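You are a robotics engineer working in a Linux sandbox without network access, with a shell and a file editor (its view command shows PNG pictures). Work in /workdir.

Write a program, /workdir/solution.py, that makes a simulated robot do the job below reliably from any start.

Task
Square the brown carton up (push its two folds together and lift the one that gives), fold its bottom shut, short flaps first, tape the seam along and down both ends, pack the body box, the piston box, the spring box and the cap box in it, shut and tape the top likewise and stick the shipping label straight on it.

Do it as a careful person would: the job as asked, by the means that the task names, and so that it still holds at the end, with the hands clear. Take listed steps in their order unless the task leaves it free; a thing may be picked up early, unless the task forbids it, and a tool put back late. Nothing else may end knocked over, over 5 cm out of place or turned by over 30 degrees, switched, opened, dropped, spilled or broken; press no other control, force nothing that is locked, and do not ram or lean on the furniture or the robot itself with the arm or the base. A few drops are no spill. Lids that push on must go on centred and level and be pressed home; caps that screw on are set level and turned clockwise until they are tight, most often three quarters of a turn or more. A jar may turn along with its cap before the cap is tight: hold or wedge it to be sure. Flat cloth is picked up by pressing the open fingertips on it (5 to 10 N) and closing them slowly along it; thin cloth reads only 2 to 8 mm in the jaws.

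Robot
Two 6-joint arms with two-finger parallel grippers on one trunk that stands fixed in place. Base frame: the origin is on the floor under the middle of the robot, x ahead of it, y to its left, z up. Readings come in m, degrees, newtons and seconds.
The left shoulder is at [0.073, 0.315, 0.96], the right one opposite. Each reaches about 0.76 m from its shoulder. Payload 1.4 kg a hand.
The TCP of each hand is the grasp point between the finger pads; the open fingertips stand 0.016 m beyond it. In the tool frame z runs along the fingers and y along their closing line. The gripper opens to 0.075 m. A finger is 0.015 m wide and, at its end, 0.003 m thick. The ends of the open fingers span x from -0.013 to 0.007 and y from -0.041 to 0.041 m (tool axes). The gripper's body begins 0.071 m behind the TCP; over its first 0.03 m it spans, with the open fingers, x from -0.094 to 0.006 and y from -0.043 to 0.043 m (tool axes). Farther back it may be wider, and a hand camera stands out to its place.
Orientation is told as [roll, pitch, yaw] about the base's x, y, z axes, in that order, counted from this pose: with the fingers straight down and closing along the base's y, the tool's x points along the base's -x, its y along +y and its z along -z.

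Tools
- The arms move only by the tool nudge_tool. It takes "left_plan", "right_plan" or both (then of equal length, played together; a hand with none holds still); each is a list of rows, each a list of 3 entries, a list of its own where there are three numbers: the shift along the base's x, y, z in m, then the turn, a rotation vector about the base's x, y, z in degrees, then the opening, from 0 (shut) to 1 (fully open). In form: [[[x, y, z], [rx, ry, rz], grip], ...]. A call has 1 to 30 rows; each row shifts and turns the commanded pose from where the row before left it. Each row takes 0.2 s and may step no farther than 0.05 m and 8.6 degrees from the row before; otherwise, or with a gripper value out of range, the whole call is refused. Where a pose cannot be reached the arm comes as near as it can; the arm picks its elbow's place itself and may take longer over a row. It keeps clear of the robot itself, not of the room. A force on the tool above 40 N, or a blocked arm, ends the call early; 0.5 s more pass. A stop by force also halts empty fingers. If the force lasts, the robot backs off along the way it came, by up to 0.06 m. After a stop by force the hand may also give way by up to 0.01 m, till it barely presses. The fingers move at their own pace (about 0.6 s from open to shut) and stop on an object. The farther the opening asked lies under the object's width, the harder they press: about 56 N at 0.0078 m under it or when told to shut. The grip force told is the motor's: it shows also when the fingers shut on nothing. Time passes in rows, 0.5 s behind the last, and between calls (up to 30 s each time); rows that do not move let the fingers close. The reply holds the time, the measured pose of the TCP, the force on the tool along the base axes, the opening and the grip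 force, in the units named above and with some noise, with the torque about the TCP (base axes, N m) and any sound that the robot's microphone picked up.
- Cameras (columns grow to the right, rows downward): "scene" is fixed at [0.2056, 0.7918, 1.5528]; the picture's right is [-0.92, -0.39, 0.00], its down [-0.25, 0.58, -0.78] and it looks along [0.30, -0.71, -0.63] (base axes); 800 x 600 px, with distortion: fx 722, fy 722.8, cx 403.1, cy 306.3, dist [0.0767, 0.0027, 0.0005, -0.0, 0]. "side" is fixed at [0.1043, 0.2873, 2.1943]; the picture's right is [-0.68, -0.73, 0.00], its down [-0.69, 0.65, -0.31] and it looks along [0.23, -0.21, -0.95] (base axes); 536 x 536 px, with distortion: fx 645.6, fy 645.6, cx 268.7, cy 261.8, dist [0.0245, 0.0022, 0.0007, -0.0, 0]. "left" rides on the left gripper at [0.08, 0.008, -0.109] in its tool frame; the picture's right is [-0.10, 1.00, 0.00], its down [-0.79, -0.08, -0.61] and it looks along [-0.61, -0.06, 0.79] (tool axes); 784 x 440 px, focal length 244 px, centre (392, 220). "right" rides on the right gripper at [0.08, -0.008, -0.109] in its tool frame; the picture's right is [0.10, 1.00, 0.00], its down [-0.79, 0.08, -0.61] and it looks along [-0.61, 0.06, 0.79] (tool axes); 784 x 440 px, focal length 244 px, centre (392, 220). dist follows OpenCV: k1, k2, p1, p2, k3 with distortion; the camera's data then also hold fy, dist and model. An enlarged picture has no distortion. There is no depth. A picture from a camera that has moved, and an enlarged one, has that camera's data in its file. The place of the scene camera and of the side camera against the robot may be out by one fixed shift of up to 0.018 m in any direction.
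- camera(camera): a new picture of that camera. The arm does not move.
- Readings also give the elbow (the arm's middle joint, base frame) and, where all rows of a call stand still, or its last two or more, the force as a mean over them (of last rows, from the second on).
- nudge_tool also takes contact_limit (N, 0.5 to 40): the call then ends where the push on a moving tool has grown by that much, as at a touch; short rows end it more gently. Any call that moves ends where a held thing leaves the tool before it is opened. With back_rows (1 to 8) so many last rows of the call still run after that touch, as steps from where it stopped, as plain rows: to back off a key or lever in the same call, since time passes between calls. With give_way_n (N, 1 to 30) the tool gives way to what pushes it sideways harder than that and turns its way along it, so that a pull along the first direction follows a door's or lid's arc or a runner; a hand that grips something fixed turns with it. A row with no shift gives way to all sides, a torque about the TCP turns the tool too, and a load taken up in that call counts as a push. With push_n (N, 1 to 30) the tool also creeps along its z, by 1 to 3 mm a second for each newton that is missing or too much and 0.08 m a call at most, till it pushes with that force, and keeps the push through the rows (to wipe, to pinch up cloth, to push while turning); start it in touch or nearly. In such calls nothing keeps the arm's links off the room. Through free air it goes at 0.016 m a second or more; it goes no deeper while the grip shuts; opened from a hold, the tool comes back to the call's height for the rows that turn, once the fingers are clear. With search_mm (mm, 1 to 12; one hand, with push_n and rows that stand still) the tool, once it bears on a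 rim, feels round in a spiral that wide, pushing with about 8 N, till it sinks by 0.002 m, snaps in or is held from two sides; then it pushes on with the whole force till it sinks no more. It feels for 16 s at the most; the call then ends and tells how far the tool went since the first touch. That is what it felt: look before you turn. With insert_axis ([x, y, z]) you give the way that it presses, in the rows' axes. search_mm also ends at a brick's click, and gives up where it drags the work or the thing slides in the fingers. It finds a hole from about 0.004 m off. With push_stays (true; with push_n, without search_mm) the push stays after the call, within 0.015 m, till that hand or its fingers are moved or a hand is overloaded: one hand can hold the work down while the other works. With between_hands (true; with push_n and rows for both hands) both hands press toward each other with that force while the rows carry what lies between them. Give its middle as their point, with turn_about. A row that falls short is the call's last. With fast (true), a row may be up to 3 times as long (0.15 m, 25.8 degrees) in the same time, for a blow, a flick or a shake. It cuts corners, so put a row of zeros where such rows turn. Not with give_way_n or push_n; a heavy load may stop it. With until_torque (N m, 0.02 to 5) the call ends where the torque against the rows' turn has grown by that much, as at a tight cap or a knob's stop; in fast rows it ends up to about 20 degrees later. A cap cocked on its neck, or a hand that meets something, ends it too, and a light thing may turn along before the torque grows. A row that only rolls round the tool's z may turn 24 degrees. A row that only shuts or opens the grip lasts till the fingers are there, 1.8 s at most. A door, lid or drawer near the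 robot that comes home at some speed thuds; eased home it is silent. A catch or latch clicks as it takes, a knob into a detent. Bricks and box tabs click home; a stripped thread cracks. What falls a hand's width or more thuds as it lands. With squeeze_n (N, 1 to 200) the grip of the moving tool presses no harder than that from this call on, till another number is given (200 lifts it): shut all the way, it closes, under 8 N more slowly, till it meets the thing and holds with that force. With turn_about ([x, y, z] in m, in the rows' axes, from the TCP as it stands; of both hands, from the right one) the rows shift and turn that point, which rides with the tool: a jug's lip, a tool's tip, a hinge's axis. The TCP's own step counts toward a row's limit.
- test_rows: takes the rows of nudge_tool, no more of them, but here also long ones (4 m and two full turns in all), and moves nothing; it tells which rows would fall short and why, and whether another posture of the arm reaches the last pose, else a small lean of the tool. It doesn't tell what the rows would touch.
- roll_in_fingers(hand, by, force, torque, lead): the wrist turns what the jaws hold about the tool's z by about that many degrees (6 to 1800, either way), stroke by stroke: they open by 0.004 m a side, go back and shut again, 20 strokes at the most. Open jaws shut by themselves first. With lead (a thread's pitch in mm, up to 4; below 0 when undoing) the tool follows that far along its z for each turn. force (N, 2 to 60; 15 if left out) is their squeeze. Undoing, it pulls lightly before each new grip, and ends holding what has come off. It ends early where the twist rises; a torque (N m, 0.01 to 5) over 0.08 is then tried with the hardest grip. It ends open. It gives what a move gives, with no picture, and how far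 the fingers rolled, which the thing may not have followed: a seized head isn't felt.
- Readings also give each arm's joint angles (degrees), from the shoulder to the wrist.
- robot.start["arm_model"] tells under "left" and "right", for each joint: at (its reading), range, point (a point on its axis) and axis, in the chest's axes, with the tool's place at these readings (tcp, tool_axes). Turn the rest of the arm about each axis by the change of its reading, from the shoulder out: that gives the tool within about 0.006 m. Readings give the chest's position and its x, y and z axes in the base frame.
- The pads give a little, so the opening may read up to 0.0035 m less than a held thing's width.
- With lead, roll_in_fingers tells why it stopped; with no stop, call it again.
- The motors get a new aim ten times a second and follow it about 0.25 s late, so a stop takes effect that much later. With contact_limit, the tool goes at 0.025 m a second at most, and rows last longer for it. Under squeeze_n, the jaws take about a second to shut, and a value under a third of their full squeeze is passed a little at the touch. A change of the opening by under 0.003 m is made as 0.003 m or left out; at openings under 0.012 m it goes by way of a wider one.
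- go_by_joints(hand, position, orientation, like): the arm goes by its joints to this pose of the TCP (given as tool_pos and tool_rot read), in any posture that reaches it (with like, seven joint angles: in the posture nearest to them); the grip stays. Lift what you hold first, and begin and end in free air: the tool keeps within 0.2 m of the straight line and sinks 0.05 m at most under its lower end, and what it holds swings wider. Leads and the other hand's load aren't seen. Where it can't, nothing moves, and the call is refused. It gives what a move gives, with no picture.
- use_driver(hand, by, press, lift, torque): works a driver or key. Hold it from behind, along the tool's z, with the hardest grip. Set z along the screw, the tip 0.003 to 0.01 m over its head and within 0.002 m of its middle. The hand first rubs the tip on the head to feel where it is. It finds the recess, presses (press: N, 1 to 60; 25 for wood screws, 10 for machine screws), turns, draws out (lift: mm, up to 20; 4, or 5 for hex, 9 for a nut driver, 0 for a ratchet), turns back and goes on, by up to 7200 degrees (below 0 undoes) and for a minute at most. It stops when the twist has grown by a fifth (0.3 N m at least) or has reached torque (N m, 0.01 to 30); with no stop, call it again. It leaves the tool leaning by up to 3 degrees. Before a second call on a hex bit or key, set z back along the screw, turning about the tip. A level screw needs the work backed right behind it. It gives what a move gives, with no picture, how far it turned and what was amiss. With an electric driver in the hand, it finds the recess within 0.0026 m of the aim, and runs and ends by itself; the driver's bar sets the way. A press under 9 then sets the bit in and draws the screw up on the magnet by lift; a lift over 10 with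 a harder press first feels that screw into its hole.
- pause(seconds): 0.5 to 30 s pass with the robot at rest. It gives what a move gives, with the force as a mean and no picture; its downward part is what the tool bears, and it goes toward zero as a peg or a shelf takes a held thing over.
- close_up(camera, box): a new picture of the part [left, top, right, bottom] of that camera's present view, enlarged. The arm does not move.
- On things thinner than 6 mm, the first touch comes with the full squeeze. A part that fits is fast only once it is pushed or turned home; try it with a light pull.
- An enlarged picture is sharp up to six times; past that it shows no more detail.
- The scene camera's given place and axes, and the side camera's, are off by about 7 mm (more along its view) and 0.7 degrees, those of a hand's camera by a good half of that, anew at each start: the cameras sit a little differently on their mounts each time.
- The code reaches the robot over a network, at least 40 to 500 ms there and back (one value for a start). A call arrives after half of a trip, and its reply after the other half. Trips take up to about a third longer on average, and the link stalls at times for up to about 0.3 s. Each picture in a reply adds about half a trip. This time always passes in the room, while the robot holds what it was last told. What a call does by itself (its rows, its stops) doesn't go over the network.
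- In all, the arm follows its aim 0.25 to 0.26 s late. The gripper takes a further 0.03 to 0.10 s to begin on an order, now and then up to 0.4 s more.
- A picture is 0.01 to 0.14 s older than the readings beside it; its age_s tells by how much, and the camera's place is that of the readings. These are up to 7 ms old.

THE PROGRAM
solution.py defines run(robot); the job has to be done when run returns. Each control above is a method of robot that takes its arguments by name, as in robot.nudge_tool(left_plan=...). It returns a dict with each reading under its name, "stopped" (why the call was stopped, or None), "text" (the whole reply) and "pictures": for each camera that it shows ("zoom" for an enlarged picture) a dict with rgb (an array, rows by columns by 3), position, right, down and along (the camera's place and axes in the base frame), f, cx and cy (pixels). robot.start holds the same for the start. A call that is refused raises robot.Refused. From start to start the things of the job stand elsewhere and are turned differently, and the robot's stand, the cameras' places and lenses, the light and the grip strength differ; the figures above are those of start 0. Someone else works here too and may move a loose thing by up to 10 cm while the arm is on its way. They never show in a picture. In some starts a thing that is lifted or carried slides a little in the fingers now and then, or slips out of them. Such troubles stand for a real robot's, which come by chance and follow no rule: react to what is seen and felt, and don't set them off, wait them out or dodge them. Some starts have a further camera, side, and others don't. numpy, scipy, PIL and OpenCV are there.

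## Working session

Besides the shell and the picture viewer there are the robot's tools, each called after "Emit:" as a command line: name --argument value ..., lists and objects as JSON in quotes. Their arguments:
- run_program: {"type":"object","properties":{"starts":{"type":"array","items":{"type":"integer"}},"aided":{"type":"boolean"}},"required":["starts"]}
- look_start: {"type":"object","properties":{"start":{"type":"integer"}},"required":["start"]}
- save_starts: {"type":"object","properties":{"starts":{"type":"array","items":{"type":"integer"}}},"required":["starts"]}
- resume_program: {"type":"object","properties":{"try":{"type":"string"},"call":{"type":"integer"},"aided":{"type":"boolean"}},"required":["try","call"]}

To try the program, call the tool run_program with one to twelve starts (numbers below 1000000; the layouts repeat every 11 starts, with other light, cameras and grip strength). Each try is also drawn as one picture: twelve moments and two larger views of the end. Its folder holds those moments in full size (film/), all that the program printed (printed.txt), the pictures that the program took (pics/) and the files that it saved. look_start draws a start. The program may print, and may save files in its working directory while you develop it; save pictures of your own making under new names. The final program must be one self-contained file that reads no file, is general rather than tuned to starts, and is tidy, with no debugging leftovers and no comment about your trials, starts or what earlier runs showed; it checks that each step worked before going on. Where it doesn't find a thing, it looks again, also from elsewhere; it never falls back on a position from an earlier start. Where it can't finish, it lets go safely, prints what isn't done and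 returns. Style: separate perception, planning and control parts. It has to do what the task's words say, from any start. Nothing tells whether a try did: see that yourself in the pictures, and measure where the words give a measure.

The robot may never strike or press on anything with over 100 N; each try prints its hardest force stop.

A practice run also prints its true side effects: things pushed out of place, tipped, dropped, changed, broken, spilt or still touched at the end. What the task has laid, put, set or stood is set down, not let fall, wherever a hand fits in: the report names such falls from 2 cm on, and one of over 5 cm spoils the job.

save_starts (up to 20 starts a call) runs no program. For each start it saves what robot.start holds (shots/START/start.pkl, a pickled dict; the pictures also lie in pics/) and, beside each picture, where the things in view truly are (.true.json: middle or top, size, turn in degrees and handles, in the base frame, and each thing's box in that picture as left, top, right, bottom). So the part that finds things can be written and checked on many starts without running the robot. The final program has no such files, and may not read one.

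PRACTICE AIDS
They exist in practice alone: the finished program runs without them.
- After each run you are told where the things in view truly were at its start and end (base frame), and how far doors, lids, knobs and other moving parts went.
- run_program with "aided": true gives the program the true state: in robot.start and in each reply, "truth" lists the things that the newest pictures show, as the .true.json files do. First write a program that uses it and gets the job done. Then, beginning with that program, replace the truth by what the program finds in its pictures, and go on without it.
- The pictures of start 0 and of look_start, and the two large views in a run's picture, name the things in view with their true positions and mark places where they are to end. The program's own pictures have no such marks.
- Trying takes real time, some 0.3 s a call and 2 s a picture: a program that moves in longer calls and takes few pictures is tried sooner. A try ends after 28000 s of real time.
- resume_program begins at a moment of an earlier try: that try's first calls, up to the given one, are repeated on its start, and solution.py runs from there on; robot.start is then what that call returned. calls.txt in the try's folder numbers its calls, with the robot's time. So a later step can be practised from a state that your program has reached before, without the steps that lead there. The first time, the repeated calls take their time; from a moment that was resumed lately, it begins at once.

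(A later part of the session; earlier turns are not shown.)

```bash
cd /workdir; cat src/control.py; cat exp/m1.py; cat src/world_dev.py; cat src/dev.py
```

```text
# ---------------------------------------------------------------------------
# Control
# ---------------------------------------------------------------------------

JOINT_DRAG = np.array([0.22, 0.9, 0.45, 0.45, 0.58, 0.42])
NO_FORCE = np.zeros(3)
MAX_GIVE, HIDDEN_GIVE = 0.105, 0.0007


class Failed(Exception):
    """A step of the job did not work."""


class Arms:
    """Moves the two soft arms, aiming off so that they stand where wanted and push as wanted."""

    def __init__(self, robot):
        self.robot = robot
        self.reading = robot.start
        self.offset = {hand: np.zeros(6) for hand in SIDE}
        self.order = {hand: self._told(hand) for hand in SIDE}
        self.goal = {hand: (self.pose(hand), NO_FORCE) for hand in SIDE}
        self.drag = {hand: np.zeros(6) for hand in SIDE}
        self.trim = {hand: np.zeros(6) for hand in SIDE}
        self.grip = {hand: min(1.0, self.width(hand) / FULL_OPENING) for hand in SIDE}
        self.point = {hand: FINGERTIP for hand in SIDE}
        self.load = {hand: None for hand in SIDE}
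        self.held = {hand: None for hand in SIDE}
        self.astray = set()
        self.sounds = ''

    def _told(self, hand):
        return Pose(self.reading[hand + '_tool_pos'], from_rpy(self.reading[hand + '_tool_rot']))

    def joints(self, hand):
        return inverse(hand, self._told(hand))[0] + self.offset[hand]

    def pose(self, hand):
        return forward(hand, self.joints(hand))

    def tip(self, hand):
        return self.pose(hand) * self.point[hand]

    def touch(self, hand):
        """Where the tip of a pushing hand is: the links give a little, which the readings do not show."""
        return self.tip(hand) - HIDDEN_GIVE * self.goal[hand][1]

    def width(self, hand):
        return self.reading[hand + '_width']

    def force(self, hand):
        return np.array(self.reading[hand + '_force'], float)

    def heard(self, sound):
        """Whether there was this sound since the last time of asking."""
        sounds, self.sounds = self.sounds, ''
        return sound in sounds

    def shape(self, hand):
        return hand_spheres(self.width(hand), self.held[hand])

    def spheres(self, hand):
        return arm_spheres(hand, self.joints(hand), self.shape(hand))

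    def _aimed(self, hand, q, step, force):
        """The order under which the arm, arriving by this step, stands at q and pushes with this force."""
        self.drag[hand] = np.clip(self.drag[hand] + step / 0.15, -1, 1)
        slope = jacobian(hand, q, self.point[hand])[:3]
        torque = slope.T @ force
        torque *= MAX_GIVE / max(MAX_GIVE, np.linalg.norm(slope @ (torque / JOINT_STIFFNESS)))
        if self.load[hand] is not None:
            middle, weight = self.load[hand]
            torque = torque + jacobian(hand, q, middle)[2] * weight
        q = q - self.offset[hand] + np.degrees(torque / JOINT_STIFFNESS) + JOINT_DRAG * self.drag[hand] + self.trim[hand]
        return forward(hand, np.clip(q, JOINT_RANGE[:, 0] + 0.5, JOINT_RANGE[:, 1] - 0.5))

    def _play(self, ways, grips, hold, **options):
        """Run lists of (joint angles, force), one for each moving hand. Tells whether they ran to the end."""
        orders = {hand: [] for hand in ways}
        for hand, way in ways.items():
            last = inverse(hand, self.goal[hand][0])[0]
            for q, force in way:
                orders[hand].append(self._aimed(hand, q, q - last, force))
                last = q
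            self.goal[hand] = (forward(hand, last), way[-1][1])
            self.grip[hand] = grips.get(hand, self.grip[hand])
        plans = {hand: [] for hand in ways}
        for k in range(len(next(iter(orders.values())))):
            gaps = [self.order[hand].gap(orders[hand][k]) for hand in ways]
            n = max(1, *(math.ceil(max(distance / 0.049, angle / 8.4)) for distance, angle in gaps))
            for hand in ways:
                a, b = self.order[hand], orders[hand][k]
                row = [((b.p - a.p) / n).tolist(), (rotvec(b.R @ a.R.T) / n).tolist(), float(self.grip[hand])]
                plans[hand] += [row] * n
                self.order[hand] = b
        for hand in ways:
            plans[hand] += [[[0.0] * 3, [0.0] * 3, float(self.grip[hand])]] * hold
        for k in range(0, len(next(iter(plans.values()))), 30):
            self.reading = self.robot.nudge_tool(**{hand + '_plan': plans[hand][k:k + 30] for hand in ways}, **options)
            self.sounds += ''.join(line for line in self.reading['text'].splitlines() if line.startswith('heard'))
            short = 'out of reach' in self.reading['text']
            if self.reading['stopped'] or short:
                for hand in ways:
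                    self.order[hand], self.goal[hand] = self._told(hand), (self.pose(hand), NO_FORCE)
                self.astray |= set(ways) if short else set()
                trace(self, ways)  #DEV
                return False
        trace(self, ways)  #DEV
        return True

    def move(self, left=None, right=None, grips=None, step=0.03, turn=6.0, hold=1, **options):
        """Go in straight lines through poses, or (pose, force) pairs; two hands keep in step."""
        grips = grips or {}
        keys = {hand: [key if isinstance(key, tuple) else (key, NO_FORCE) for key in (way if isinstance(way, list) else [way])]
                for hand, way in (('left', left), ('right', right)) if way is not None}
        count = max([len(way) for way in keys.values()] + [1])
        for hand in grips:
            keys.setdefault(hand, [self.goal[hand]])
        keys = {hand: [self.goal[hand]] + way + way[-1:] * (count - len(way)) for hand, way in keys.items()}
        ways = {hand: [] for hand in keys}
        for k in range(count):
            legs = {hand: way[k:k + 2] for hand, way in keys.items()}
            n = max(1, *(math.ceil(max(*(np.array(a.gap(b)) / (step, turn)), np.linalg.norm(g - f) / 2.5) - 1e-6)
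                         for (a, f), (b, g) in legs.values()))
            for hand, ((a, f), (b, g)) in legs.items():
                ways[hand] += [(inverse(hand, a.toward(b, s))[0], f + s * (g - f)) for s in np.arange(1, n + 1) / n]
        return self._play(ways, grips, hold, **options)

    def steer(self, keys, extra, spare):
        """Go to each hand's (pose, expected force), pushing with `extra` besides, and correct that by the miss, up to `spare`."""
        if not self.move(**{hand: (pose, force + extra.get(hand, NO_FORCE)) for hand, (pose, force) in keys.items()}, hold=0):
            raise Failed('an arm was stopped')
        for hand, (pose, _) in keys.items():
            slope = jacobian(hand, self.joints(hand), self.point[hand])[:3]
            give = slope / JOINT_STIFFNESS @ slope.T + 0.001 * np.eye(3)
            force = extra.get(hand, NO_FORCE) + 0.7 * np.linalg.solve(give, pose * self.point[hand] - self.tip(hand))
            extra[hand] = force * spare / max(spare, np.linalg.norm(force))

    def push(self, hold=1, **forces):
        """Push with these forces from where the hands stand."""
        return self.move(**{hand: (self.pose(hand), force) for hand, force in forces.items()}, hold=hold)

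    def feel_down(self, *hands, reach=0.024, drift=NO_FORCE):
        """Lower hands in small steps till each meets something. Gives the heights at which they stand then."""
        free, going = {hand: self.force(hand)[2] for hand in hands}, list(hands)
        for _ in range(round(reach / 0.002)):
            self.move(**{hand: self.goal[hand][0].shifted(0.002 * (drift - Z)) for hand in going}, step=0.001, hold=0)
            going = [hand for hand in going if self.force(hand)[2] < max(free[hand], 0) + 4 and self.pose(hand).p[2] < self.goal[hand][0].p[2] + 0.007]
            if DRY: going = [hand for hand in going if self.tip(hand)[2] > TABLE_Z + 0.001]  #DEV
            if not going:
                return [self.tip(hand)[2] for hand in hands]
        raise Failed('a hand met nothing')

    def settle(self, *hands, within=0.0015):
        """Correct the aim of hands in free air till they stand where they were sent."""
        for _ in range(3):
            errors = {hand: inverse(hand, self.goal[hand][0])[0] - self.joints(hand) for hand in hands
                      if np.linalg.norm(self.goal[hand][0] * self.point[hand] - self.tip(hand)) > within}
            if not errors:
                return
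            for hand, error in errors.items():
                onward = error * self.drag[hand] > 0.05
                self.trim[hand] = np.clip(self.trim[hand] + np.where(onward, error, 0), -1.5, 1.5)
                self.drag[hand] = np.where(np.abs(error) > 0.1, np.sign(error), self.drag[hand])
            self.move(**{hand: self.goal[hand] for hand in errors}, hold=0)

    def set_grip(self, hold=3, **grips):
        return self.move(grips=grips, hold=hold)

    def wait(self, seconds):
        self.reading = self.robot.pause(seconds=seconds)

    def travel(self, room, left=None, right=None, grips=None):
        """Go through free air to these poses, round the room's blocks and each other."""
        grips = grips or {}
        goals = {hand: pose for hand, pose in (('left', left), ('right', right)) if pose is not None}
        for hand in self.astray & set(goals):
            told = self._told(hand)
            self.reading = self.robot.go_by_joints(hand=hand, position=told.p.tolist(), orientation=to_rpy(told.R).tolist())
            self.order[hand] = told
            self.astray.discard(hand)
        for hand in goals:
            self.trim[hand] = np.zeros(6)
        shapes = {hand: hand_spheres(max(self.width(hand), FULL_OPENING * grips.get(hand, 0)), self.held[hand]) for hand in SIDE}
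        options = []
        for turns in itertools.permutations(goals):
            spheres, ways, gap = {hand: self.spheres(hand) for hand in SIDE}, {}, 1.0
            for hand in turns:
                ways[hand], least = route(hand, self.pose(hand), goals[hand], room, shapes[hand], spheres[OTHER[hand]])
                spheres[hand], gap = arm_spheres(hand, ways[hand][-1], shapes[hand]), min(gap, least)
            options.append((gap, ways))
            if gap > 0.012:
                break
        gap, ways = max(options, key=lambda option: option[0])
        if gap < 0.012: log('   !! route gap', round(gap, 3), list(ways))  #DEV
        if gap < -0.01:
            raise Failed('there is no free way for the arms')
        count = max(len(way) for way in ways.values())
        together = {hand: way + way[-1:] * (count - len(way)) for hand, way in ways.items()}
        legs = [{hand: way} for hand, way in ways.items()]
        if len(ways) == 2 and all(clearance(arm_spheres('left', a, shapes['left']), arm_spheres('right', b, shapes['right'])) > 0.05
                                  for a, b in zip(together['left'], together['right'])):
            legs = [together]
        shutting = {hand: grip for hand, grip in grips.items() if grip < self.grip[hand]}
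        opening = {hand: grip for hand, grip in grips.items() if hand not in shutting}
        for leg in legs:
            if not self._play({hand: [(q, NO_FORCE) for q in way] for hand, way in leg.items()}, opening, 1):
                raise Failed('an arm was stopped on its way')
        if shutting:
            self.move(grips=shutting, hold=2)

    def picture(self, camera, box=None):
        reply = self.robot.camera(camera=camera) if box is None else self.robot.close_up(camera=camera, box=[int(v) for v in box])
        seen(self, reply)  #DEV
        return reply['pictures'][camera if box is None else 'zoom']
CP = []
def begin(robot, resume=None):
    robot = Counted(robot); arms = Arms(robot)
    if resume:
        S = restore(*resume, arms); P = S['packer']; P.arms = arms
    else:
        n = which(robot); world = World(n); P = Packer(arms, world)
        if n % 11 in World.OFFSETS: arms.offset = dict(zip(SIDE, map(np.array, World.OFFSETS[n % 11])))
    WORLD.append(P.world)
    def cp(name):
        del P.arms; checkpoint(name, arms, {'packer': P}); P.arms = arms
    CP[:] = [cp]
    return P, arms, P.world, cp
def peek(P, hand, target, eye, name, radius=0.09):
    arms = P.arms
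    arms.travel(P.world.room(), **{hand: plan_look(P.world.room(), hand, target, eye, arms.shape(hand))})
    _CAMS[hand] = arms.picture(hand); zoom(arms, hand, target, radius, name)
def peek_tape(P):
    rim = rim_of(P.world.carton)[0]
    peek(P, 'left', rim * vec(0.11, 0, -0.02), rim * vec(0.22, -0.10, 0.08), 'near')
    peek(P, 'left', rim * vec(-0.11, 0, -0.02), rim * vec(-0.19, -0.14, 0.08), 'far')
def job(robot, resume=None, first=0, last=None):
    go(begin(robot, resume)[0], first, last)
def go(P, first=0, last=None):
    names = [name for name, _ in P.steps()]
    try:
        for name, step in P.steps()[names.index(first) if first else 0:names.index(last) + 1 if last else None]:
            t = time.process_time(); step(); CP[0](name); log('   cpu', time.process_time() - t)
    except (Failed, AssertionError) as e:
        log('!! FAILED', e)


class World:
    """Development stand-in for perception: the truth."""
    GUN = {0: (0.595, -0.225, 0), 7: (0.467, -0.293, 0), 9: (0.535, -0.29, 0)}
    OFFSETS = {5: ([0, 0, -.35, .95, -.3, .5], [.4, .3, 0, -.9, .65, -1.7]), 3: ([.5, -.3, .5, .4, 1.3, 1], [.3, -.6, .8, -2.3, -1.2, -1.8])}

    def __init__(self, n):
        L = dict(_LAYOUT[n % 11]); L.setdefault('grey goods tray', {'centre': np.mean([L[k]['centre'] for k in GOODS], 0) - (0, 0, 0.017), 'yaw': -90}); P = lambda k: Pose(L[k]['centre'], rot(Z, L[k]['yaw']))
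        self.n = n
        self.tray, self.label = P('grey goods tray'), P('shipping label')
        self.goods = {k: P(k) for k in GOODS}
        self.gun = P('red tape gun') if 'red tape gun' in L else Pose((*self.GUN[n % 11][:2], 0.769), rot(Z, self.GUN[n % 11][2]))
        self.carton, self.opening, self.flaps = P('brown carton'), 2.0, {}
        self.edge = self.tray.p[0] - 0.16; self.gun_home = self.gun

    def fixtures(self):
        x, y = self.tray.p[0], self.label.p[1]
        board = Box(Pose((x + 0.25, self.tray.p[1] - 0.30, TABLE_Z), rot(Y, 25)) * Pose((0.05, 0, 0.18)), (0.05, 0.26, 0.19))
        return TRUNK + [board, Box(self.tray, TRAY_HALF), Box(self.label * Pose((0, 0.013, -0.0375)), FEEDER_HALF + (0, 0.013, 0)),
                        Box(Pose((x + 0.215, self.tray.p[1] - 0.645 - 0.15, TABLE_Z)), (0.125, 0.15, 0.08)), Box(Pose((0.5, y - 0.22 - 0.2, 1.0)), (1, 0.2, 1))]

    def clutter(self, gun=True):
        return self.fixtures() + [Box(pose, GOODS_HALF) for pose in self.goods.values()] + (gun_boxes(self.gun) if gun and self.gun else [])

    def carton_boxes(self):
        return list(carton_boxes(self.carton, self.opening, self.flaps).values())

    def room(self, gun=True):
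        return Room([TABLE] + self.clutter(gun) + self.carton_boxes())

    def see_gun(self, arms):
        for cam in ('side', 'scene', 'right'):
            F = {t['name']: t for t in arms.robot.camera(camera=cam).get('truth') or []}
            if DRY: return
            if 'red tape gun' in F:
                t = F['red tape gun']; log('   gun', t['centre'], t['yaw'], t['tilt'], 'expected', self.gun and self.gun.p, self.gun and round(heading(self.gun.R[:, 0])))
                if self.gun: self.gun = Pose(t['centre'], rot(Z, t['yaw']))
                return

    def standing(self):
        return abs(self.carton.R[2, 1]) > 0.7

    def see_goods(self, arms):
        F = {t['name']: t for t in arms.robot.camera(camera='side').get('truth') or []}
        if DRY: return
        for k in GOODS:
            if k in F:
                t = F[k]
                if k in self.goods and np.linalg.norm(self.goods[k].p - t['centre']) > 0.0005: log('   goods', k, t['centre'], t['yaw'], t['tilt'])
                self.goods[k] = Pose(t['centre'], rot(Z, t['yaw']))

    def see_carton(self, arms):
        r = arms.robot.camera(camera='side')
        if DRY: self.opening = 90 if self.opening > 2 or arms.goal["left"][1][2] < -10 else 2; return
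        F = {t['name'].replace('brown carton ', ''): t for t in r['truth']}
        if 'left wall' in T: self.opening = T['left wall']['now']
        if 'left wall' not in F and 'back wall' in F: self.opening = 180 - F['back wall']['now']
        for w in ('front', 'back', 'left', 'right'):
            for e, name in ((-1, 'bottom'), (1, 'top')):
                if '%s %s flap' % (w, name) in T: self.flaps[w, e] = T['%s %s flap' % (w, name)]['now']
        B = carton_boxes(Pose(), self.opening, self.flaps); a, b = [], []
        for k, box in B.items():
            name = 'brown carton' if k == 'front' else k + ' wall' if isinstance(k, str) else '%s %s flap' % (k[0], 'top' if k[1] > 0 else 'bottom')
            if name in F: a.append(box.frame.p); b.append(F[name]['centre'])
        a, b = np.array(a), np.array(b)
        u, _, v = np.linalg.svd((b - b.mean(0)).T @ (a - a.mean(0))); R = u @ np.diag([1, 1, np.linalg.det(u @ v)]) @ v
        self.carton = Pose(b.mean(0) - R @ a.mean(0), R)
        log('   carton', self.carton.p, 'x', R[:, 0].round(2), 'y', R[:, 1].round(2), 'open %.0f' % self.opening, ' '.join('%s%s=%.0f' % (w.replace('back', 'k')[0], 'bt'[e > 0], v) for (w, e), v in sorted(self.flaps.items(), key=lambda i: i[0][::-1]) if abs(v) > 1.5), 'n', len(a), 'fit %.4f' % np.abs(self.carton * a - b).max())
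DRY = os.getcwd().endswith('dry')

# ---- development helpers ----
from PIL import Image
import pickle, time, sys, os
np.set_printoptions(precision=3, suppress=True, linewidth=170)
_LOG = open('log.txt', 'w')
T = {}
_N = [0]
def log(*a):
    print(*[round(x, 3) if isinstance(x, float) else x for x in a], file=_LOG, flush=True)
def truth(r):
    T.update({t['name'].replace('brown carton ', ''): t for t in r.get('truth') or []})
class Counted:
    def __init__(self, robot, n=0):
        self._r = robot; self.start = robot.start; self.Refused = robot.Refused; _N[0] = n; truth(robot.start)
    def __getattr__(self, name):
        def call(**kw):
            r = getattr(self._r, name)(**kw); _N[0] += 1; truth(r); return r
        return call
def angles():
    t = T
    if 'brown carton' in t:
        log('      ', ' '.join('%s=%.0f' % (''.join(w[0] for w in n.replace('back', 'k').split()[:2]), t[n]['now']) for n in sorted(t, key=lambda n: n.split()[1:2]) if 'now' in t[n] and (abs(t[n]['now']) > 1.5) and n not in ('back wall', 'right wall')), '|', *[t['brown carton'][k] for k in ('centre', 'yaw', 'tilt')])
QUIET = [False]; WORLD = []
def trace(arms, ways):
    r = arms.reading
    f = lambda v, k=1: ' '.join('%.0f' % (k * x) for x in v)
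    out = []
    for h, way in ways.items():
        P, W = arms.pose(h), forward(h, way[-1][0])
        out.append('%s %s e %s/%s F %s w%.0f' % (h[0].upper(), f(P.p, 1000), f(P.p - W.p, 1000), f(rotvec(P.R @ W.R.T)), f(r[h + '_force']), 1000 * r[h + '_width']))
        m = min(inverse(h, forward(h, q))[1] for q, _ in way)
        if m < 2: log('   !! margin', _N[0], h, round(m, 1), way[-1][0].round())
    if not QUIET[0]: log(_N[0], sys._getframe(3).f_code.co_name[:8], 't%.0f' % r['clock'], ' | '.join(out))
    extra = [l[:150] for l in r['text'].split('\n') if l and not l.startswith(('left_', 'right_', 'chest', 'clock', 'left joints', 'right joints', 'stops so far'))]
    if extra or r['stopped']:
        log('   !! STOP' if r['stopped'] else '   !', _N[0], (r['stopped'] or '')[:110], extra)
    n = len(next(iter(ways.values())))
    c = min(clearance(*[arm_spheres(h, ways[h][i][0] if h in ways else arms.joints(h), arms.shape(h)) for h in SIDE]) for i in range(n))
    if WORLD and sys._getframe(3).f_code.co_name not in ('steer', 'bend', 'push', 'lift_fold', 'pinch', 'carry_by_flap', 'fold_long_flaps', 'fold_short_flaps'):
        room = WORLD[0].room()
        for h, way in ways.items():
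            g = min(room.gap(arm_spheres(h, q, arms.shape(h))[7:FINGERS.start]) for q, _ in way[-1:] + way[::3])
            if g < 0: log('   !! body', _N[0], sys._getframe(3).f_code.co_name, h, round(g, 3))
    if c < 0.02: log('   !! arms', _N[0], round(c, 3))
def seen(arms, reply):
    pass
_CAMS = {}
def project(pic, pts):
    d = np.atleast_2d(pts) - pic['position']; z = d @ pic['along']
    return np.c_[pic['cx'] + pic['f'] * (d @ pic['right']) / z, pic['cy'] + pic['f'] * (d @ pic['down']) / z]
def keep(arms, pic, name):
    Image.fromarray(pic['rgb']).save(name + '.png')
    pickle.dump({'pic': {k: v for k, v in pic.items() if k != 'rgb'}, 'state': {k: v for k, v in arms.reading.items() if k not in ('pictures', 'truth')}, 'truth': dict(T)}, open(name + '.pkl', 'wb'))
def shot(arms, cam, name):
    pic = arms.picture(cam); keep(arms, pic, name); return pic
def zoom(arms, cam, point, radius, name):
    if cam not in _CAMS:
        _CAMS[cam] = (arms.robot.start.get('pictures') or {}).get(cam) or arms.picture(cam)
    pic = _CAMS[cam]
    u, v = project(pic, point)[0]
    s = radius * pic['f'] / np.linalg.norm(point - pic['position'])
    H, W = pic['rgb'].shape[:2]
    sx, sy = min(s * W / H, W / 2), min(s, H / 2)
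    u, v = np.clip(u, sx, W - sx), np.clip(v, sy, H - sy)
    keep(arms, arms.picture(cam, [u - sx, v - sy, u + sx, v + sy]), name)
def _pack(v):
    if isinstance(v, Pose): return ('Pose', v.p, v.R)
    if isinstance(v, dict): return {k: _pack(x) for k, x in v.items()}
    if isinstance(v, (tuple, list)): return type(v)(_pack(x) for x in v)
    if type(v).__module__ not in ('builtins', 'numpy') and hasattr(v, '__dict__'): return ('Obj', type(v).__name__, _pack(vars(v)))
    return v
def _unpack(v):
    if isinstance(v, tuple) and len(v) == 3 and isinstance(v[0], str) and v[0] == 'Pose': return Pose(v[1], v[2])
    if isinstance(v, tuple) and len(v) == 3 and isinstance(v[0], str) and v[0] == 'Obj':
        o = object.__new__(globals()[v[1]]); vars(o).update(_unpack(v[2])); return o
    if isinstance(v, dict): return {k: _unpack(x) for k, x in v.items()}
    if isinstance(v, (tuple, list)): return type(v)(_unpack(x) for x in v)
    return v
def checkpoint(name, arms, state):
    log('== checkpoint', name, 'call', _N[0])
    pickle.dump(_pack({'n': _N[0], 'arms': {k: v for k, v in vars(arms).items() if k not in ('robot', 'reading')}, 'state': state, 'T': dict(T)}), open('cp_%s.pkl' % name, 'wb'))
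def restore(run, name, arms):
    S = _unpack(pickle.load(open(('/workdir/runs/%s/cp_%s.pkl' if 'start' in run else '/workdir/tmp/%s/cp_%s.pkl') % (run, name), 'rb')))
    vars(arms).update(S['arms']); _N[0] = S['n']
    if os.getcwd().endswith('dry'):
        arms.robot._r.P = dict(arms.order); arms.reading = arms.robot._r.reply()
    for k, v in S['T'].items(): T.setdefault(k, v)
    return S['state']
```

```bash
cd /workdir; sed -n 1,420p src/plan.py
```

```text
# ---------------------------------------------------------------------------
# Planning: where the hands go for each step
# ---------------------------------------------------------------------------

NATURAL = [(-15, 80), (-55, 55), (-110, 110)]


def natural(hand, point, lean, swing, roll):
    """Tool axes at a place: leaning out along the arm, swung to its left, and rolled."""
    return rot(Z, heading(point - arm_base(hand))) @ rot(Y, -lean) @ rot(X, swing) @ TOOL_DOWN @ rot(Z, roll)


REST = {hand: Pose((0.3, 0.36 * side, 1.03), aim(-15 * side, 30)) for hand, side in SIDE.items()}


def touching(point, axes, tip=FINGERTIP):
    """The tool's pose with these axes that brings a point of the tool to a place."""
    return Pose(point - axes @ tip, axes)


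def pressing(point, axes, way, opening=0.0):
    """The tool's pose with these axes whose fingertips touch a face at this point, going this way into it."""
    local = way @ axes
    corner = vec(0.0005 + 0.0065 * math.tanh(8 * local[0]), 0.003 * math.tanh(8 * local[1]), 0)
    return touching(point - abs(local[1]) * opening / 2 * way, axes, FINGERTIP + corner)


def pad_of(axes, way):
    """The end of the open hand's finger pad that faces this way."""
    return FINGERTIP - np.sign(way @ axes[:, 1]) * FULL_OPENING / 2 * Y


def outline(boxes, spacing=0.03):
    """Small spheres along the long edges of flat blocks, to test them for room."""
    points = []
    for box in boxes:
        a, b = (np.linspace(-half, half, int(2 * half / spacing) + 2) for half in box.half[:2])
        points += [box.frame * vec(x, y, 0) for x in a for y in b if x in a[[0, -1]] or y in b[[0, -1]]]
    return np.column_stack([points, np.full(len(points), CARD / 2)])


def placed(pose, spheres):
    return np.column_stack([pose * spheres[:, :3], spheres[:, 3]])


BLANK_MIDDLE = vec(WIDTH / 2, 0, 0.004)
BLANK_RIM = outline([Box(Pose(BLANK_MIDDLE), ((LENGTH + WIDTH) / 2, DEPTH / 2 + FLAP, 0))], 0.025)
OUTER_TIP = FINGERTIP - (0, FULL_OPENING / 2, 0)


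def flat_pose(x, y, yaw):
    """The pose of a flat blank with its middle here."""
    return Pose((x, y, TABLE_Z + CARD / 2), rot(Z, yaw)) * Pose(-BLANK_MIDDLE * (1, 1, 0))


class Squaring:
    """The left hand pins the bottom layer by the ledge of its flap; the right pushes the far fold in and lifts it."""

    BOUNDS = [(-0.01, 0.025), (25, 29), (-6, 6), (-0.034, -0.022), (-10, 40), (-10, 45), (0, 42), (-30, 25)]
    LEDGE = -DEPTH / 2 - FLAP

    def __init__(self, carton, ledge, lean, twist, along, first_lean, last_lean, roll, turn):
        self.carton, self.ledge, self.along, self.floor = carton, ledge, along, 0.0
        self.pin_axes = rot(X, lean) @ aim(0, twist)
        self.lift = first_lean, last_lean, roll, turn

    def pin(self, inward, height):
        """The left hand, so far inside the ledge's edge and so high over the table."""
        return self.carton * touching(vec(self.ledge, self.LEDGE + inward, height - CARD / 2), self.pin_axes)

    def fold(self, opening, shift=(0, 0, 0)):
        """The right hand at the fold when the carton stands this far open."""
        first_lean, last_lean, roll, turn = self.lift
        share, angle = min(opening, 90) / 90, math.radians(opening)
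        axes = rot(Y, 14 + roll * min(opening, 110) / 90) @ rot(X, first_lean + share * (last_lean - first_lean)) @ aim(90 + share * turn)
        corner = vec(LENGTH / 2 + WIDTH * math.cos(angle), self.along, CARD / 2 + WIDTH * math.sin(angle))
        below = 0.009 + 0.012 * min(1, opening / 40)
        beside = 0.002 + 0.004 * math.sin(angle) + below * max(0.0, -math.cos(angle)) / math.sin(max(angle, 1))
        return self.carton * touching(corner + (beside, 0, self.floor - below) + np.array(shift), axes, OUTER_TIP)

    def ease(self, clutter, room):
        shapes = {'right': OPEN_HAND}
        marks = [ease(room, self.pin(0.004, 0.004), self.fold(opening), shapes) for opening in (45, 90, 146)]
        return blend(marks + [ease(room, self.pin(-0.02, 0.004), self.fold(2, (0.014, 0, 0)), shapes, clutter)])

    @classmethod
    def plan(cls, world):
        clutter, room = Room(world.clutter()), Room([TABLE] + world.clutter())
        values, mark = best(lambda *values: cls(world.carton, *values).ease(clutter, room), cls.BOUNDS, enough=0.4)
        log('   plan square', values, mark)  #DEV
        return cls(world.carton, *values)


def gun_spheres():
    handle = [(*(HANDLE + (x, 0, 0)), 0.018) for x in (-0.05, -0.025, 0, 0.025, 0.05)]
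    roll = [(*(ROLL + 0.028 * level(angle)), GUN_HEIGHT) for angle in range(0, 360, 45)]
    nose = [(*(ROLLER + share * (ROLL - ROLLER) + (0, 0, z)), 0.015) for share in (0, 0.2, 0.4) for z in (-0.014, 0.014)]
    return np.array(handle + roll + nose)


GUN_SPHERES = gun_spheres()
GUN_GRIP = 0.7


def gun_grasp(facing, lean, along):
    """The tool in the gun's axes, across the handle. `facing` is 1 with the camera toward the nose, -1 toward the butt."""
    fingers = rot(Y, -lean) @ -Z
    return Pose((along, HANDLE[1], 0.002), axes_zx(fingers, facing * X))


def lying_gun(x, y, yaw, height=0.0):
    return Pose((x, y, TABLE_Z + GUN_HEIGHT + height), rot(Z, yaw))


GUN_GRASPS = {-1: [(10, 45), (-0.085, -0.062)], 1: [(-3, 16), (-0.072, -0.056)]}


def gun_ease(world, gun, grasp):
    """How well the right hand can take or leave the gun here, from above."""
    clutter = Room(world.clutter(gun=False) + (world.carton_boxes() if world.opening > 10 else []))
    shapes = {'right': hand_spheres(GUN_GRIP * FULL_OPENING)}
    hand = gun * grasp
    marks = [ease(clutter, right=hand, shapes=shapes, fingers=clutter), ease(clutter, right=hand.shifted(0.06 * Z), shapes=shapes)]
    if gun is not world.gun_home:
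        marks += [(clutter.gap(placed(gun, GUN_SPHERES)) - 0.004) / 0.015, (gun.p[0] - world.edge - 0.045) / 0.03]
    return blend(marks)


def plan_gun_stand(world):
    """Where the gun waits with its nose toward the robot, out of the way, and how the hand holds it for taping."""
    home = world.gun_home.p

    def score(x, y, yaw, *grasp):
        gun = lying_gun(x, y, yaw)
        intrusion = max((gun * (HANDLE - (0.06, 0, 0)))[1] + 0.011, (gun * ROLL)[1] + 0.04) - home[1]
        return blend([gun_ease(world, gun, gun_grasp(1, *grasp)), 0.55]) - 10 * intrusion - 3 * (x - world.edge) + 0.02 * grasp[0]

    values, mark = best(score, [(world.edge + 0.05, world.edge + 0.15), (home[1] - 0.05, home[1] + 0.03), (155, 190)] + GUN_GRASPS[1])
    log('   plan stand', values, mark, gun_ease(world, lying_gun(*values[:3]), gun_grasp(1, *values[3:])), values[:2] - (world.edge, home[1]))  #DEV
    return lying_gun(*values[:3]), gun_grasp(1, *values[3:])


def plan_gun_turn(world, taping_grasp):
    """A place on the bench where the hand can hold the gun either way round, and the grasp that reaches its home."""
    height = 0.012 if world.opening < 10 else 0.0

    def score(x, y, yaw, *values):
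        gun, grasp = lying_gun(x, y, yaw, height), gun_grasp(-1, *values)
        marks = [gun_ease(world, gun, grasp), gun_ease(world, gun, taping_grasp), gun_ease(world, world.gun_home, grasp)]
        if height:
            inside = (LENGTH + WIDTH) / 2 - 0.03, DEPTH / 2 + FLAP - 0.03
            marks += list((inside - np.abs(world.carton.inv() * (gun * ROLL) - BLANK_MIDDLE)[:2]) / 0.03)
        return blend(marks)

    place = [(world.edge + 0.05, world.edge + 0.3), (world.gun_home.p[1] - 0.03, world.tray.p[1] - 0.15)]
    values, mark = max((best(score, place + [yaws] + GUN_GRASPS[-1], 20, 1) for yaws in ((60, 150), (-110, -15))), key=lambda option: option[1])
    log('   plan turn', values, mark)  #DEV
    return lying_gun(*values[:3], height), gun_grasp(-1, *values[3:])


OVERBENT = outline([box for name, box in carton_boxes(Pose(), 148, {}).items() if 'left' in name])


FLAP_GRIP = 0.55
FLAP_HAND = hand_spheres(FLAP_GRIP * FULL_OPENING)


def flap_grasp(flap, end, facing, along, slant, depth):
    """The tool that holds a flap by its faces, so far from its middle and so deep from its free edge."""
    return flap.frame * touching(vec(along, end * (FLAP / 2 - depth), 0), axes_zy(rot(Z, slant) @ (-end * Y), facing * Z))


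def plan_blank(world):
    """Where the flat blank has to lie for both hands to get at it, and to have room for opening it."""
    clutter, room = Room(world.clutter()), Room([TABLE] + world.clutter())
    now = world.carton * BLANK_MIDDLE

    def score(x, y, yaw, *hands):
        carton = flat_pose(x, y, yaw)
        squaring = Squaring(carton, *hands)
        marks = [(clutter.gap(placed(carton, BLANK_RIM)) - 0.004) / 0.012, clutter.gap(placed(carton, OVERBENT)) / 0.012,
                 (squaring.pin(-0.03, 0).p[0] - world.edge - 0.015) / 0.02]
        moved = math.hypot(x - now[0], y - now[1]) + 0.003 * abs(wrap(yaw - heading(world.carton.R[:, 0])))
        return blend(marks + [squaring.ease(clutter, room), 1.2]) - moved

    middle = (world.tray.p + world.gun_home.p) / 2
    bounds = [(world.edge + 0.14, world.edge + 0.3), (middle[1] - 0.06, middle[1] + 0.04), (-110, -70)] + Squaring.BOUNDS
    values, mark = best(score, bounds, enough=0.6)
    log('   plan blank', values, mark)  #DEV
    return flat_pose(*values[:3])


class Dragging:
    """Both hands press on the flat blank with their fingertips and slide it over the table."""

    BOUNDS = [(-180, 180), (-0.1, 0.1), (-0.06, 0.06)] + 2 * NATURAL
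    TOP = 0.010

    def __init__(self, start, goal, bearing, x, y, *turns):
        self.start, self.goal = (pose * Pose(BLANK_MIDDLE) for pose in (start, goal))
        self.spot = level(bearing) * (0.15, 0.10, 0)
        self.bulge, self.turns = vec(x, y, 0), {'left': turns[:3], 'right': turns[3:]}

    def middle(self, share):
        return self.start.toward(self.goal, share).shifted(math.sin(math.pi * share) * self.bulge)

    def hand(self, hand, share, off=0.0):
        point = self.middle(share) * (SIDE[hand] * self.spot)
        point[2] = TABLE_Z + self.TOP + off
        return pressing(point, natural(hand, point, *self.turns[hand]), -Z)

    @classmethod
    def plan(cls, world, goal):
        clutter, room = Room(world.clutter()), Room([TABLE] + world.clutter())
        shares = np.linspace(0, 1, 3 + int(world.carton.gap(goal)[1] / 20))
        rim = BLANK_RIM - (*BLANK_MIDDLE, 0)

        def score(*values):
            plan = cls(world.carton, goal, *values)
            hands = [[plan.hand(hand, share) for hand in SIDE] for share in shares]
            marks = [ease(room, *pair, fingers=clutter) for pair in hands] + [(pose.p[0] - world.edge - 0.01) / 0.02 for pair in hands for pose in pair]
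            marks += [clutter.gap(placed(plan.middle(share), rim)) / 0.01 for share in np.linspace(0, 1, 2 * len(shares))[1:-1]]
            lean = sum(math.hypot(*turns[:2]) for turns in plan.turns.values())
            return blend(marks + [1.0]) + 4 * np.linalg.norm(plan.spot) - 3 * np.abs(plan.bulge).sum() - 0.004 * lean

        values, mark = best(score, cls.BOUNDS, enough=0.6)
        log('   plan drag', values.round(2), mark)  #DEV
        return cls(world.carton, goal, *values)


BODY_MIDDLE = vec(0, 0, (CARD + WIDTH) / 2)


def standing_pose(x, y, seam, end):
    """The pose of the square carton with this end (bottom -1, top 1) up, its left wall toward the heading `seam`."""
    axes = axes_zx(cross(-level(seam), end * Z), -level(seam))
    return Pose((x, y, TABLE_Z + DEPTH / 2 + (CARD if end > 0 else FLAP)), axes) * Pose(-BODY_MIDDLE)


def rim_of(carton):
    """Axes in the middle of the standing carton's upper rim, x along the seam toward the left wall, z up; and which end is up."""
    end = 1 if carton.R[2, 1] > 0 else -1
    return Pose(carton * (BODY_MIDDLE + end * DEPTH / 2 * Y), axes_zx(end * carton.R[:, 1], -carton.R[:, 0])), end


BULK = np.array([(*BODY_MIDDLE + (x * LENGTH / 2, y * (DEPTH / 2 + FLAP), z * WIDTH / 2), CARD)
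                 for x, y, z in itertools.product(np.linspace(-1, 1, 7), repeat=3) if sorted(np.abs((x, y, z)))[1] == 1])


def resting_marks(world, clutter, carton):
    """How well the square carton keeps off other things and the table's edge."""
    bulk = placed(carton, BULK)
    overhang = 0.0 if abs(carton.R[2, 1]) > 0.7 else 0.06
    return [(clutter.gap(bulk) - 0.018) / 0.02, (bulk[:, 0].min() + overhang - world.edge - 0.01) / 0.02]


def flap_face(rim, outward, fold, radius, along):
    """A point on the outside of the upper flap that lies this way from the rim's middle, and the way into the flap there."""
    short = abs(outward[0]) > 0.5
    hinge = outward * (LENGTH if short else WIDTH) / 2 - SHORT_INSET * short * Z + along * (Y if short else X)
    angle = math.radians(fold)
    normal = math.cos(angle) * outward + math.sin(angle) * Z
    return rim * (hinge + radius * (math.cos(angle) * Z - math.sin(angle) * outward) + CARD * normal), -rim.R @ normal


def upper_flap(carton, outward):
    """The name of the upper flap that lies this way from the rim's middle."""
    rim, end = rim_of(carton)
    way = carton.R.T @ rim.R @ outward
    return ('right' if way[0] > 0.5 else 'left' if way[0] < -0.5 else 'back' if way[2] > 0 else 'front'), end


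def rooms_with(world, states):
    """The room with the carton in it, for each of these changes to the upper flaps."""
    base = Room([TABLE] + world.clutter())
    return [base.plus(carton_boxes(world.carton, 90, {**world.flaps, **{upper_flap(world.carton, way): fold for way, fold in state}}).values())
            for state in states]


def body_box(world):
    """The block round the square carton with its flaps, in axes at the middle of its body."""
    low, high = (DEPTH / 2 + (CARD if world.flaps.get(('front', end), 0) > 70 else FLAP) for end in (-1, 1))
    return Box(Pose((0, (high - low) / 2, 0)), (LENGTH / 2 + CARD, (high + low) / 2, WIDTH / 2 + CARD))


class Turning:
    """The way of the carton through the air from one pose to another."""

    BOUNDS = [(-0.1, 0.1), (-0.14, 0.12), (0.0, 0.13), (-40, 40)]
    CLEAR = 0.03

    def __init__(self, start, goal, x, y, z, swerve):
        self.ends = [pose * BODY_MIDDLE for pose in (start, goal)]
        up = start.R @ goal.R[2]
        self.axes, self.tip = start.R, unit(cross(up, Z) + 1e-9) * math.degrees(math.acos(min(1.0, up[2])))
        self.yaw = heading((goal.R @ (from_rotvec(self.tip) @ start.R).T)[:, 0])
        self.bulge, self.swerve = vec(x, y, z), swerve

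    def body(self, share, lift=None):
        arch, tipped = math.sin(math.pi * share), share * share * (3 - 2 * share)
        place = self.ends[0] + share * (self.ends[1] - self.ends[0]) + arch * self.bulge + (self.CLEAR if lift is None else lift) * Z
        return Pose(place, rot(Z, share * self.yaw + arch * self.swerve) @ from_rotvec(tipped * self.tip) @ self.axes)

    def marks(self, room, box):
        """How well the carton keeps clear of the room on its way, and how direct that is."""
        corners = np.column_stack([np.vstack([box.corners(), (box.corners() + box.corners()[::-1] * (1, -1, -1)) / 2]), np.zeros(16)])
        marks = [(room.gap(placed(self.body(share), corners)) - 0.012) / 0.015 for share in (0.17, 0.33, 0.5, 0.67, 0.83)]
        return marks + [1.2], np.abs(self.bulge).sum() + 0.002 * abs(self.swerve)


class FlapCarrying(Turning):
    """One hand holds the carton by a flap at one end."""

    GRASP = [(-0.045, 0.045), (-60, 60), (0.018, 0.034)]

    def __init__(self, start, goal, hand, grasp, *way):
        super().__init__(start, goal, *(way or (0, 0, 0, 0)))
        self.hand_name, self.goal, self.grasp = hand, goal, Pose(-BODY_MIDDLE) * grasp

    def hand(self, share, lift=None, off=0.0):
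        return (self.body(share, lift) * self.grasp).backed(off)

    @classmethod
    def plan(cls, world, goal, end, turns=(0, 180), slack=()):
        """The way to a pose, which may be turned by one of these angles, and shifted and turned within the slack."""
        room, clutter, box = Room([TABLE] + world.clutter()), Room(world.clutter()), body_box(world)
        passed = room if cls.CLEAR > 0.01 else clutter
        boxes = carton_boxes(Pose(), world.opening, world.flaps)
        walls = [wall for wall in wall_frames(90) if abs(world.flaps.get((wall, end), 0)) < 25]
        card = {wall: Room([part.moved(Pose(-BODY_MIDDLE)) for name, part in boxes.items() if name != (wall, end)]) for wall in walls}

        def way(turn, hand, wall, facing, *values):
            x, y, more = values[7:] or (0, 0, 0)
            place = Pose(goal * BODY_MIDDLE + (x, y, 0), rot(Z, turn + more) @ goal.R) * Pose(-BODY_MIDDLE)
            return cls(world.carton, place, hand, flap_grasp(boxes[wall, end], end, facing, *values[:3]), *values[3:7])

        def judge(turn, hand, wall, facing, *values):
            plan = way(turn, hand, wall, facing, *values)
            stages, marks, detour = [(0, 0, 0.05), (0, 0), (1,), (1, 0, 0.05)], [1.2], 0.0
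            if len(values) > 3:
                stages, (marks, detour) = stages + [(0.25,), (0.5,), (0.75,)], plan.marks(passed, box)
            if len(values) > 7:
                marks += resting_marks(world, clutter, plan.goal)
            marks += [(card[wall].gap(placed(plan.grasp.backed(off), FLAP_HAND)) - 0.005) / 0.012 for off in (0, 0.025)]
            marks += [ease(room, **{hand: plan.hand(*stage)}, shapes={hand: FLAP_HAND}, fingers=room) for stage in stages]
            return blend(marks), detour + 0.002 * abs(plan.yaw) + 2 * abs(values[0]) + 0.002 * abs(values[1]) + 25 * max(0.0, 0.028 - values[2])

        def score(*values):
            return np.subtract(*judge(*values))

        kinds = list(itertools.product(turns, SIDE, walls, (1, -1)))
        rough = {kind: max(score(*kind, along, slant, 0.022) for along in (-0.03, 0, 0.03) for slant in range(-54, 55, 18)) for kind in kinds}
        options = []
        for kind in sorted(kinds, key=rough.get, reverse=True)[:4]:
            options.append((kind, *best(lambda *values: score(*kind, *values), cls.GRASP + cls.BOUNDS + list(slack), 24, 1)))
            if not -1.1 < max(option[2] for option in options) < 0.25:
                break
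        kind, values, _ = max(options, key=lambda option: option[2])
        log('   plan flap carry', values.round(3), kind, judge(*kind, *values)[0])  #DEV
        return way(*kind, *values), judge(*kind, *values)[0]


class FlapSliding(FlapCarrying):
    """The carton stays on the table. Once packed, it is too heavy for a flap's crease."""

    BOUNDS = [(-0.05, 0.05), (-0.05, 0.05), (0.0, 1e-4), (-10, 10)]
    CLEAR = 0.001


class Tipping:
    """Each hand presses one finger pad on a long wall, near the upper corner of the near end, and they lift it.
    The carton swivels between the pads, rolls over the far edge of its flaps and comes to lie on its far end."""

    PIVOT, REACH = vec(-0.08, 0, 0.024), WIDTH / 2 + CARD / 2
    STRUT = vec(LENGTH / 2 + CARD, 0, -DEPTH / 2 - FLAP) - PIVOT
    CREST = math.degrees(math.atan2(STRUT[0], -STRUT[2]))
    SHAPES = {hand: OPEN_HAND for hand in SIDE}
    BOUNDS = 2 * [(35, 60), (-25, 25), (-50, 20), (-20, 60)] + [(-0.06, 0.1), (-0.06, 0.1), (-35, 10)]
    HANDY = 0.57, 0.0, -42

    def __init__(self, world, *values):
        self.turns, self.move = np.reshape(values[:8], (2, 4)), np.array(values[8:])
        along = world.carton.R[:, 0] * np.sign(world.carton.R[0, 0])
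        self.start = Pose(world.carton * BODY_MIDDLE, rot(Z, heading(along))) * Pose(self.PIVOT)
        self.carton = self.start.inv() * world.carton
        self.box = body_box(world).moved(self.carton * Pose(BODY_MIDDLE))

    def body(self, tilt, lift=0.0):
        """The axes at the pivot, y toward the left hand, when the carton is tilted so far."""
        x, y, yaw = min(1.0, tilt / self.CREST) * self.move
        strut, turn = rot(Y, tilt) @ self.STRUT, rot(Z, yaw) @ self.start.R
        place = vec(*self.start.p[:2] + (x, y), TABLE_Z - strut[2] + lift) + max(0.0, -strut[0]) * turn[:, 0]
        return Pose(place, turn @ rot(Y, tilt))

    def hands(self, tilt, lift=0.0, off=0.0):
        """Both hands, so far off the walls, and the way from the right one to the left."""
        body, poses = self.body(tilt, lift), []
        for side, (slant, twist, first, more) in zip(SIDE.values(), self.turns):
            axes = rot(Y, first + tilt / 90 * more - tilt) @ rot(X, -side * slant) @ TOOL_DOWN @ rot(Z, twist)
            poses.append(body * touching(side * (self.REACH + off) * Y, axes, pad_of(axes, -side * Y)))
        return *poses, body.R[:, 1]

    @classmethod
    def plan(cls, world):
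        clutter, room = Room(world.clutter()), Room([TABLE] + world.clutter())

        def score(*values):
            plan, marks = cls(world, *values), [1.0]
            corners = np.column_stack([plan.box.corners(), np.zeros(8)])
            for tilt, off in ((0, 0.012), (0, 0), (28, 0), (cls.CREST, 0), (90, 0), (90, 0.012)):
                body, (left, right, across) = plan.body(tilt), plan.hands(tilt, 0, off)
                card = Room([plan.box.moved(body)])
                idle = np.array([(*(pose * pad_of(pose.R, side * across)), 0.007) for pose, side in ((left, 1), (right, -1))])
                marks += [ease(room.plus([plan.box.moved(body)]), left, right, cls.SHAPES, clutter), (card.gap(idle) - 0.004) / 0.01,
                          (clutter.gap(placed(body, corners)) - 0.012) / 0.015]
            marks += [(clutter.gap(placed(plan.body(cls.CREST) * Pose(R=rot(Y, swing)), corners)) - 0.012) / 0.015 for swing in (25, 50)]
            awkward = np.abs(np.subtract((*body.p[:2], heading(across) - 90), cls.HANDY)) @ (6, 1, 0.02)
            return blend(marks) - 0.01 * np.abs(plan.turns[:, 1]).sum() - awkward
```

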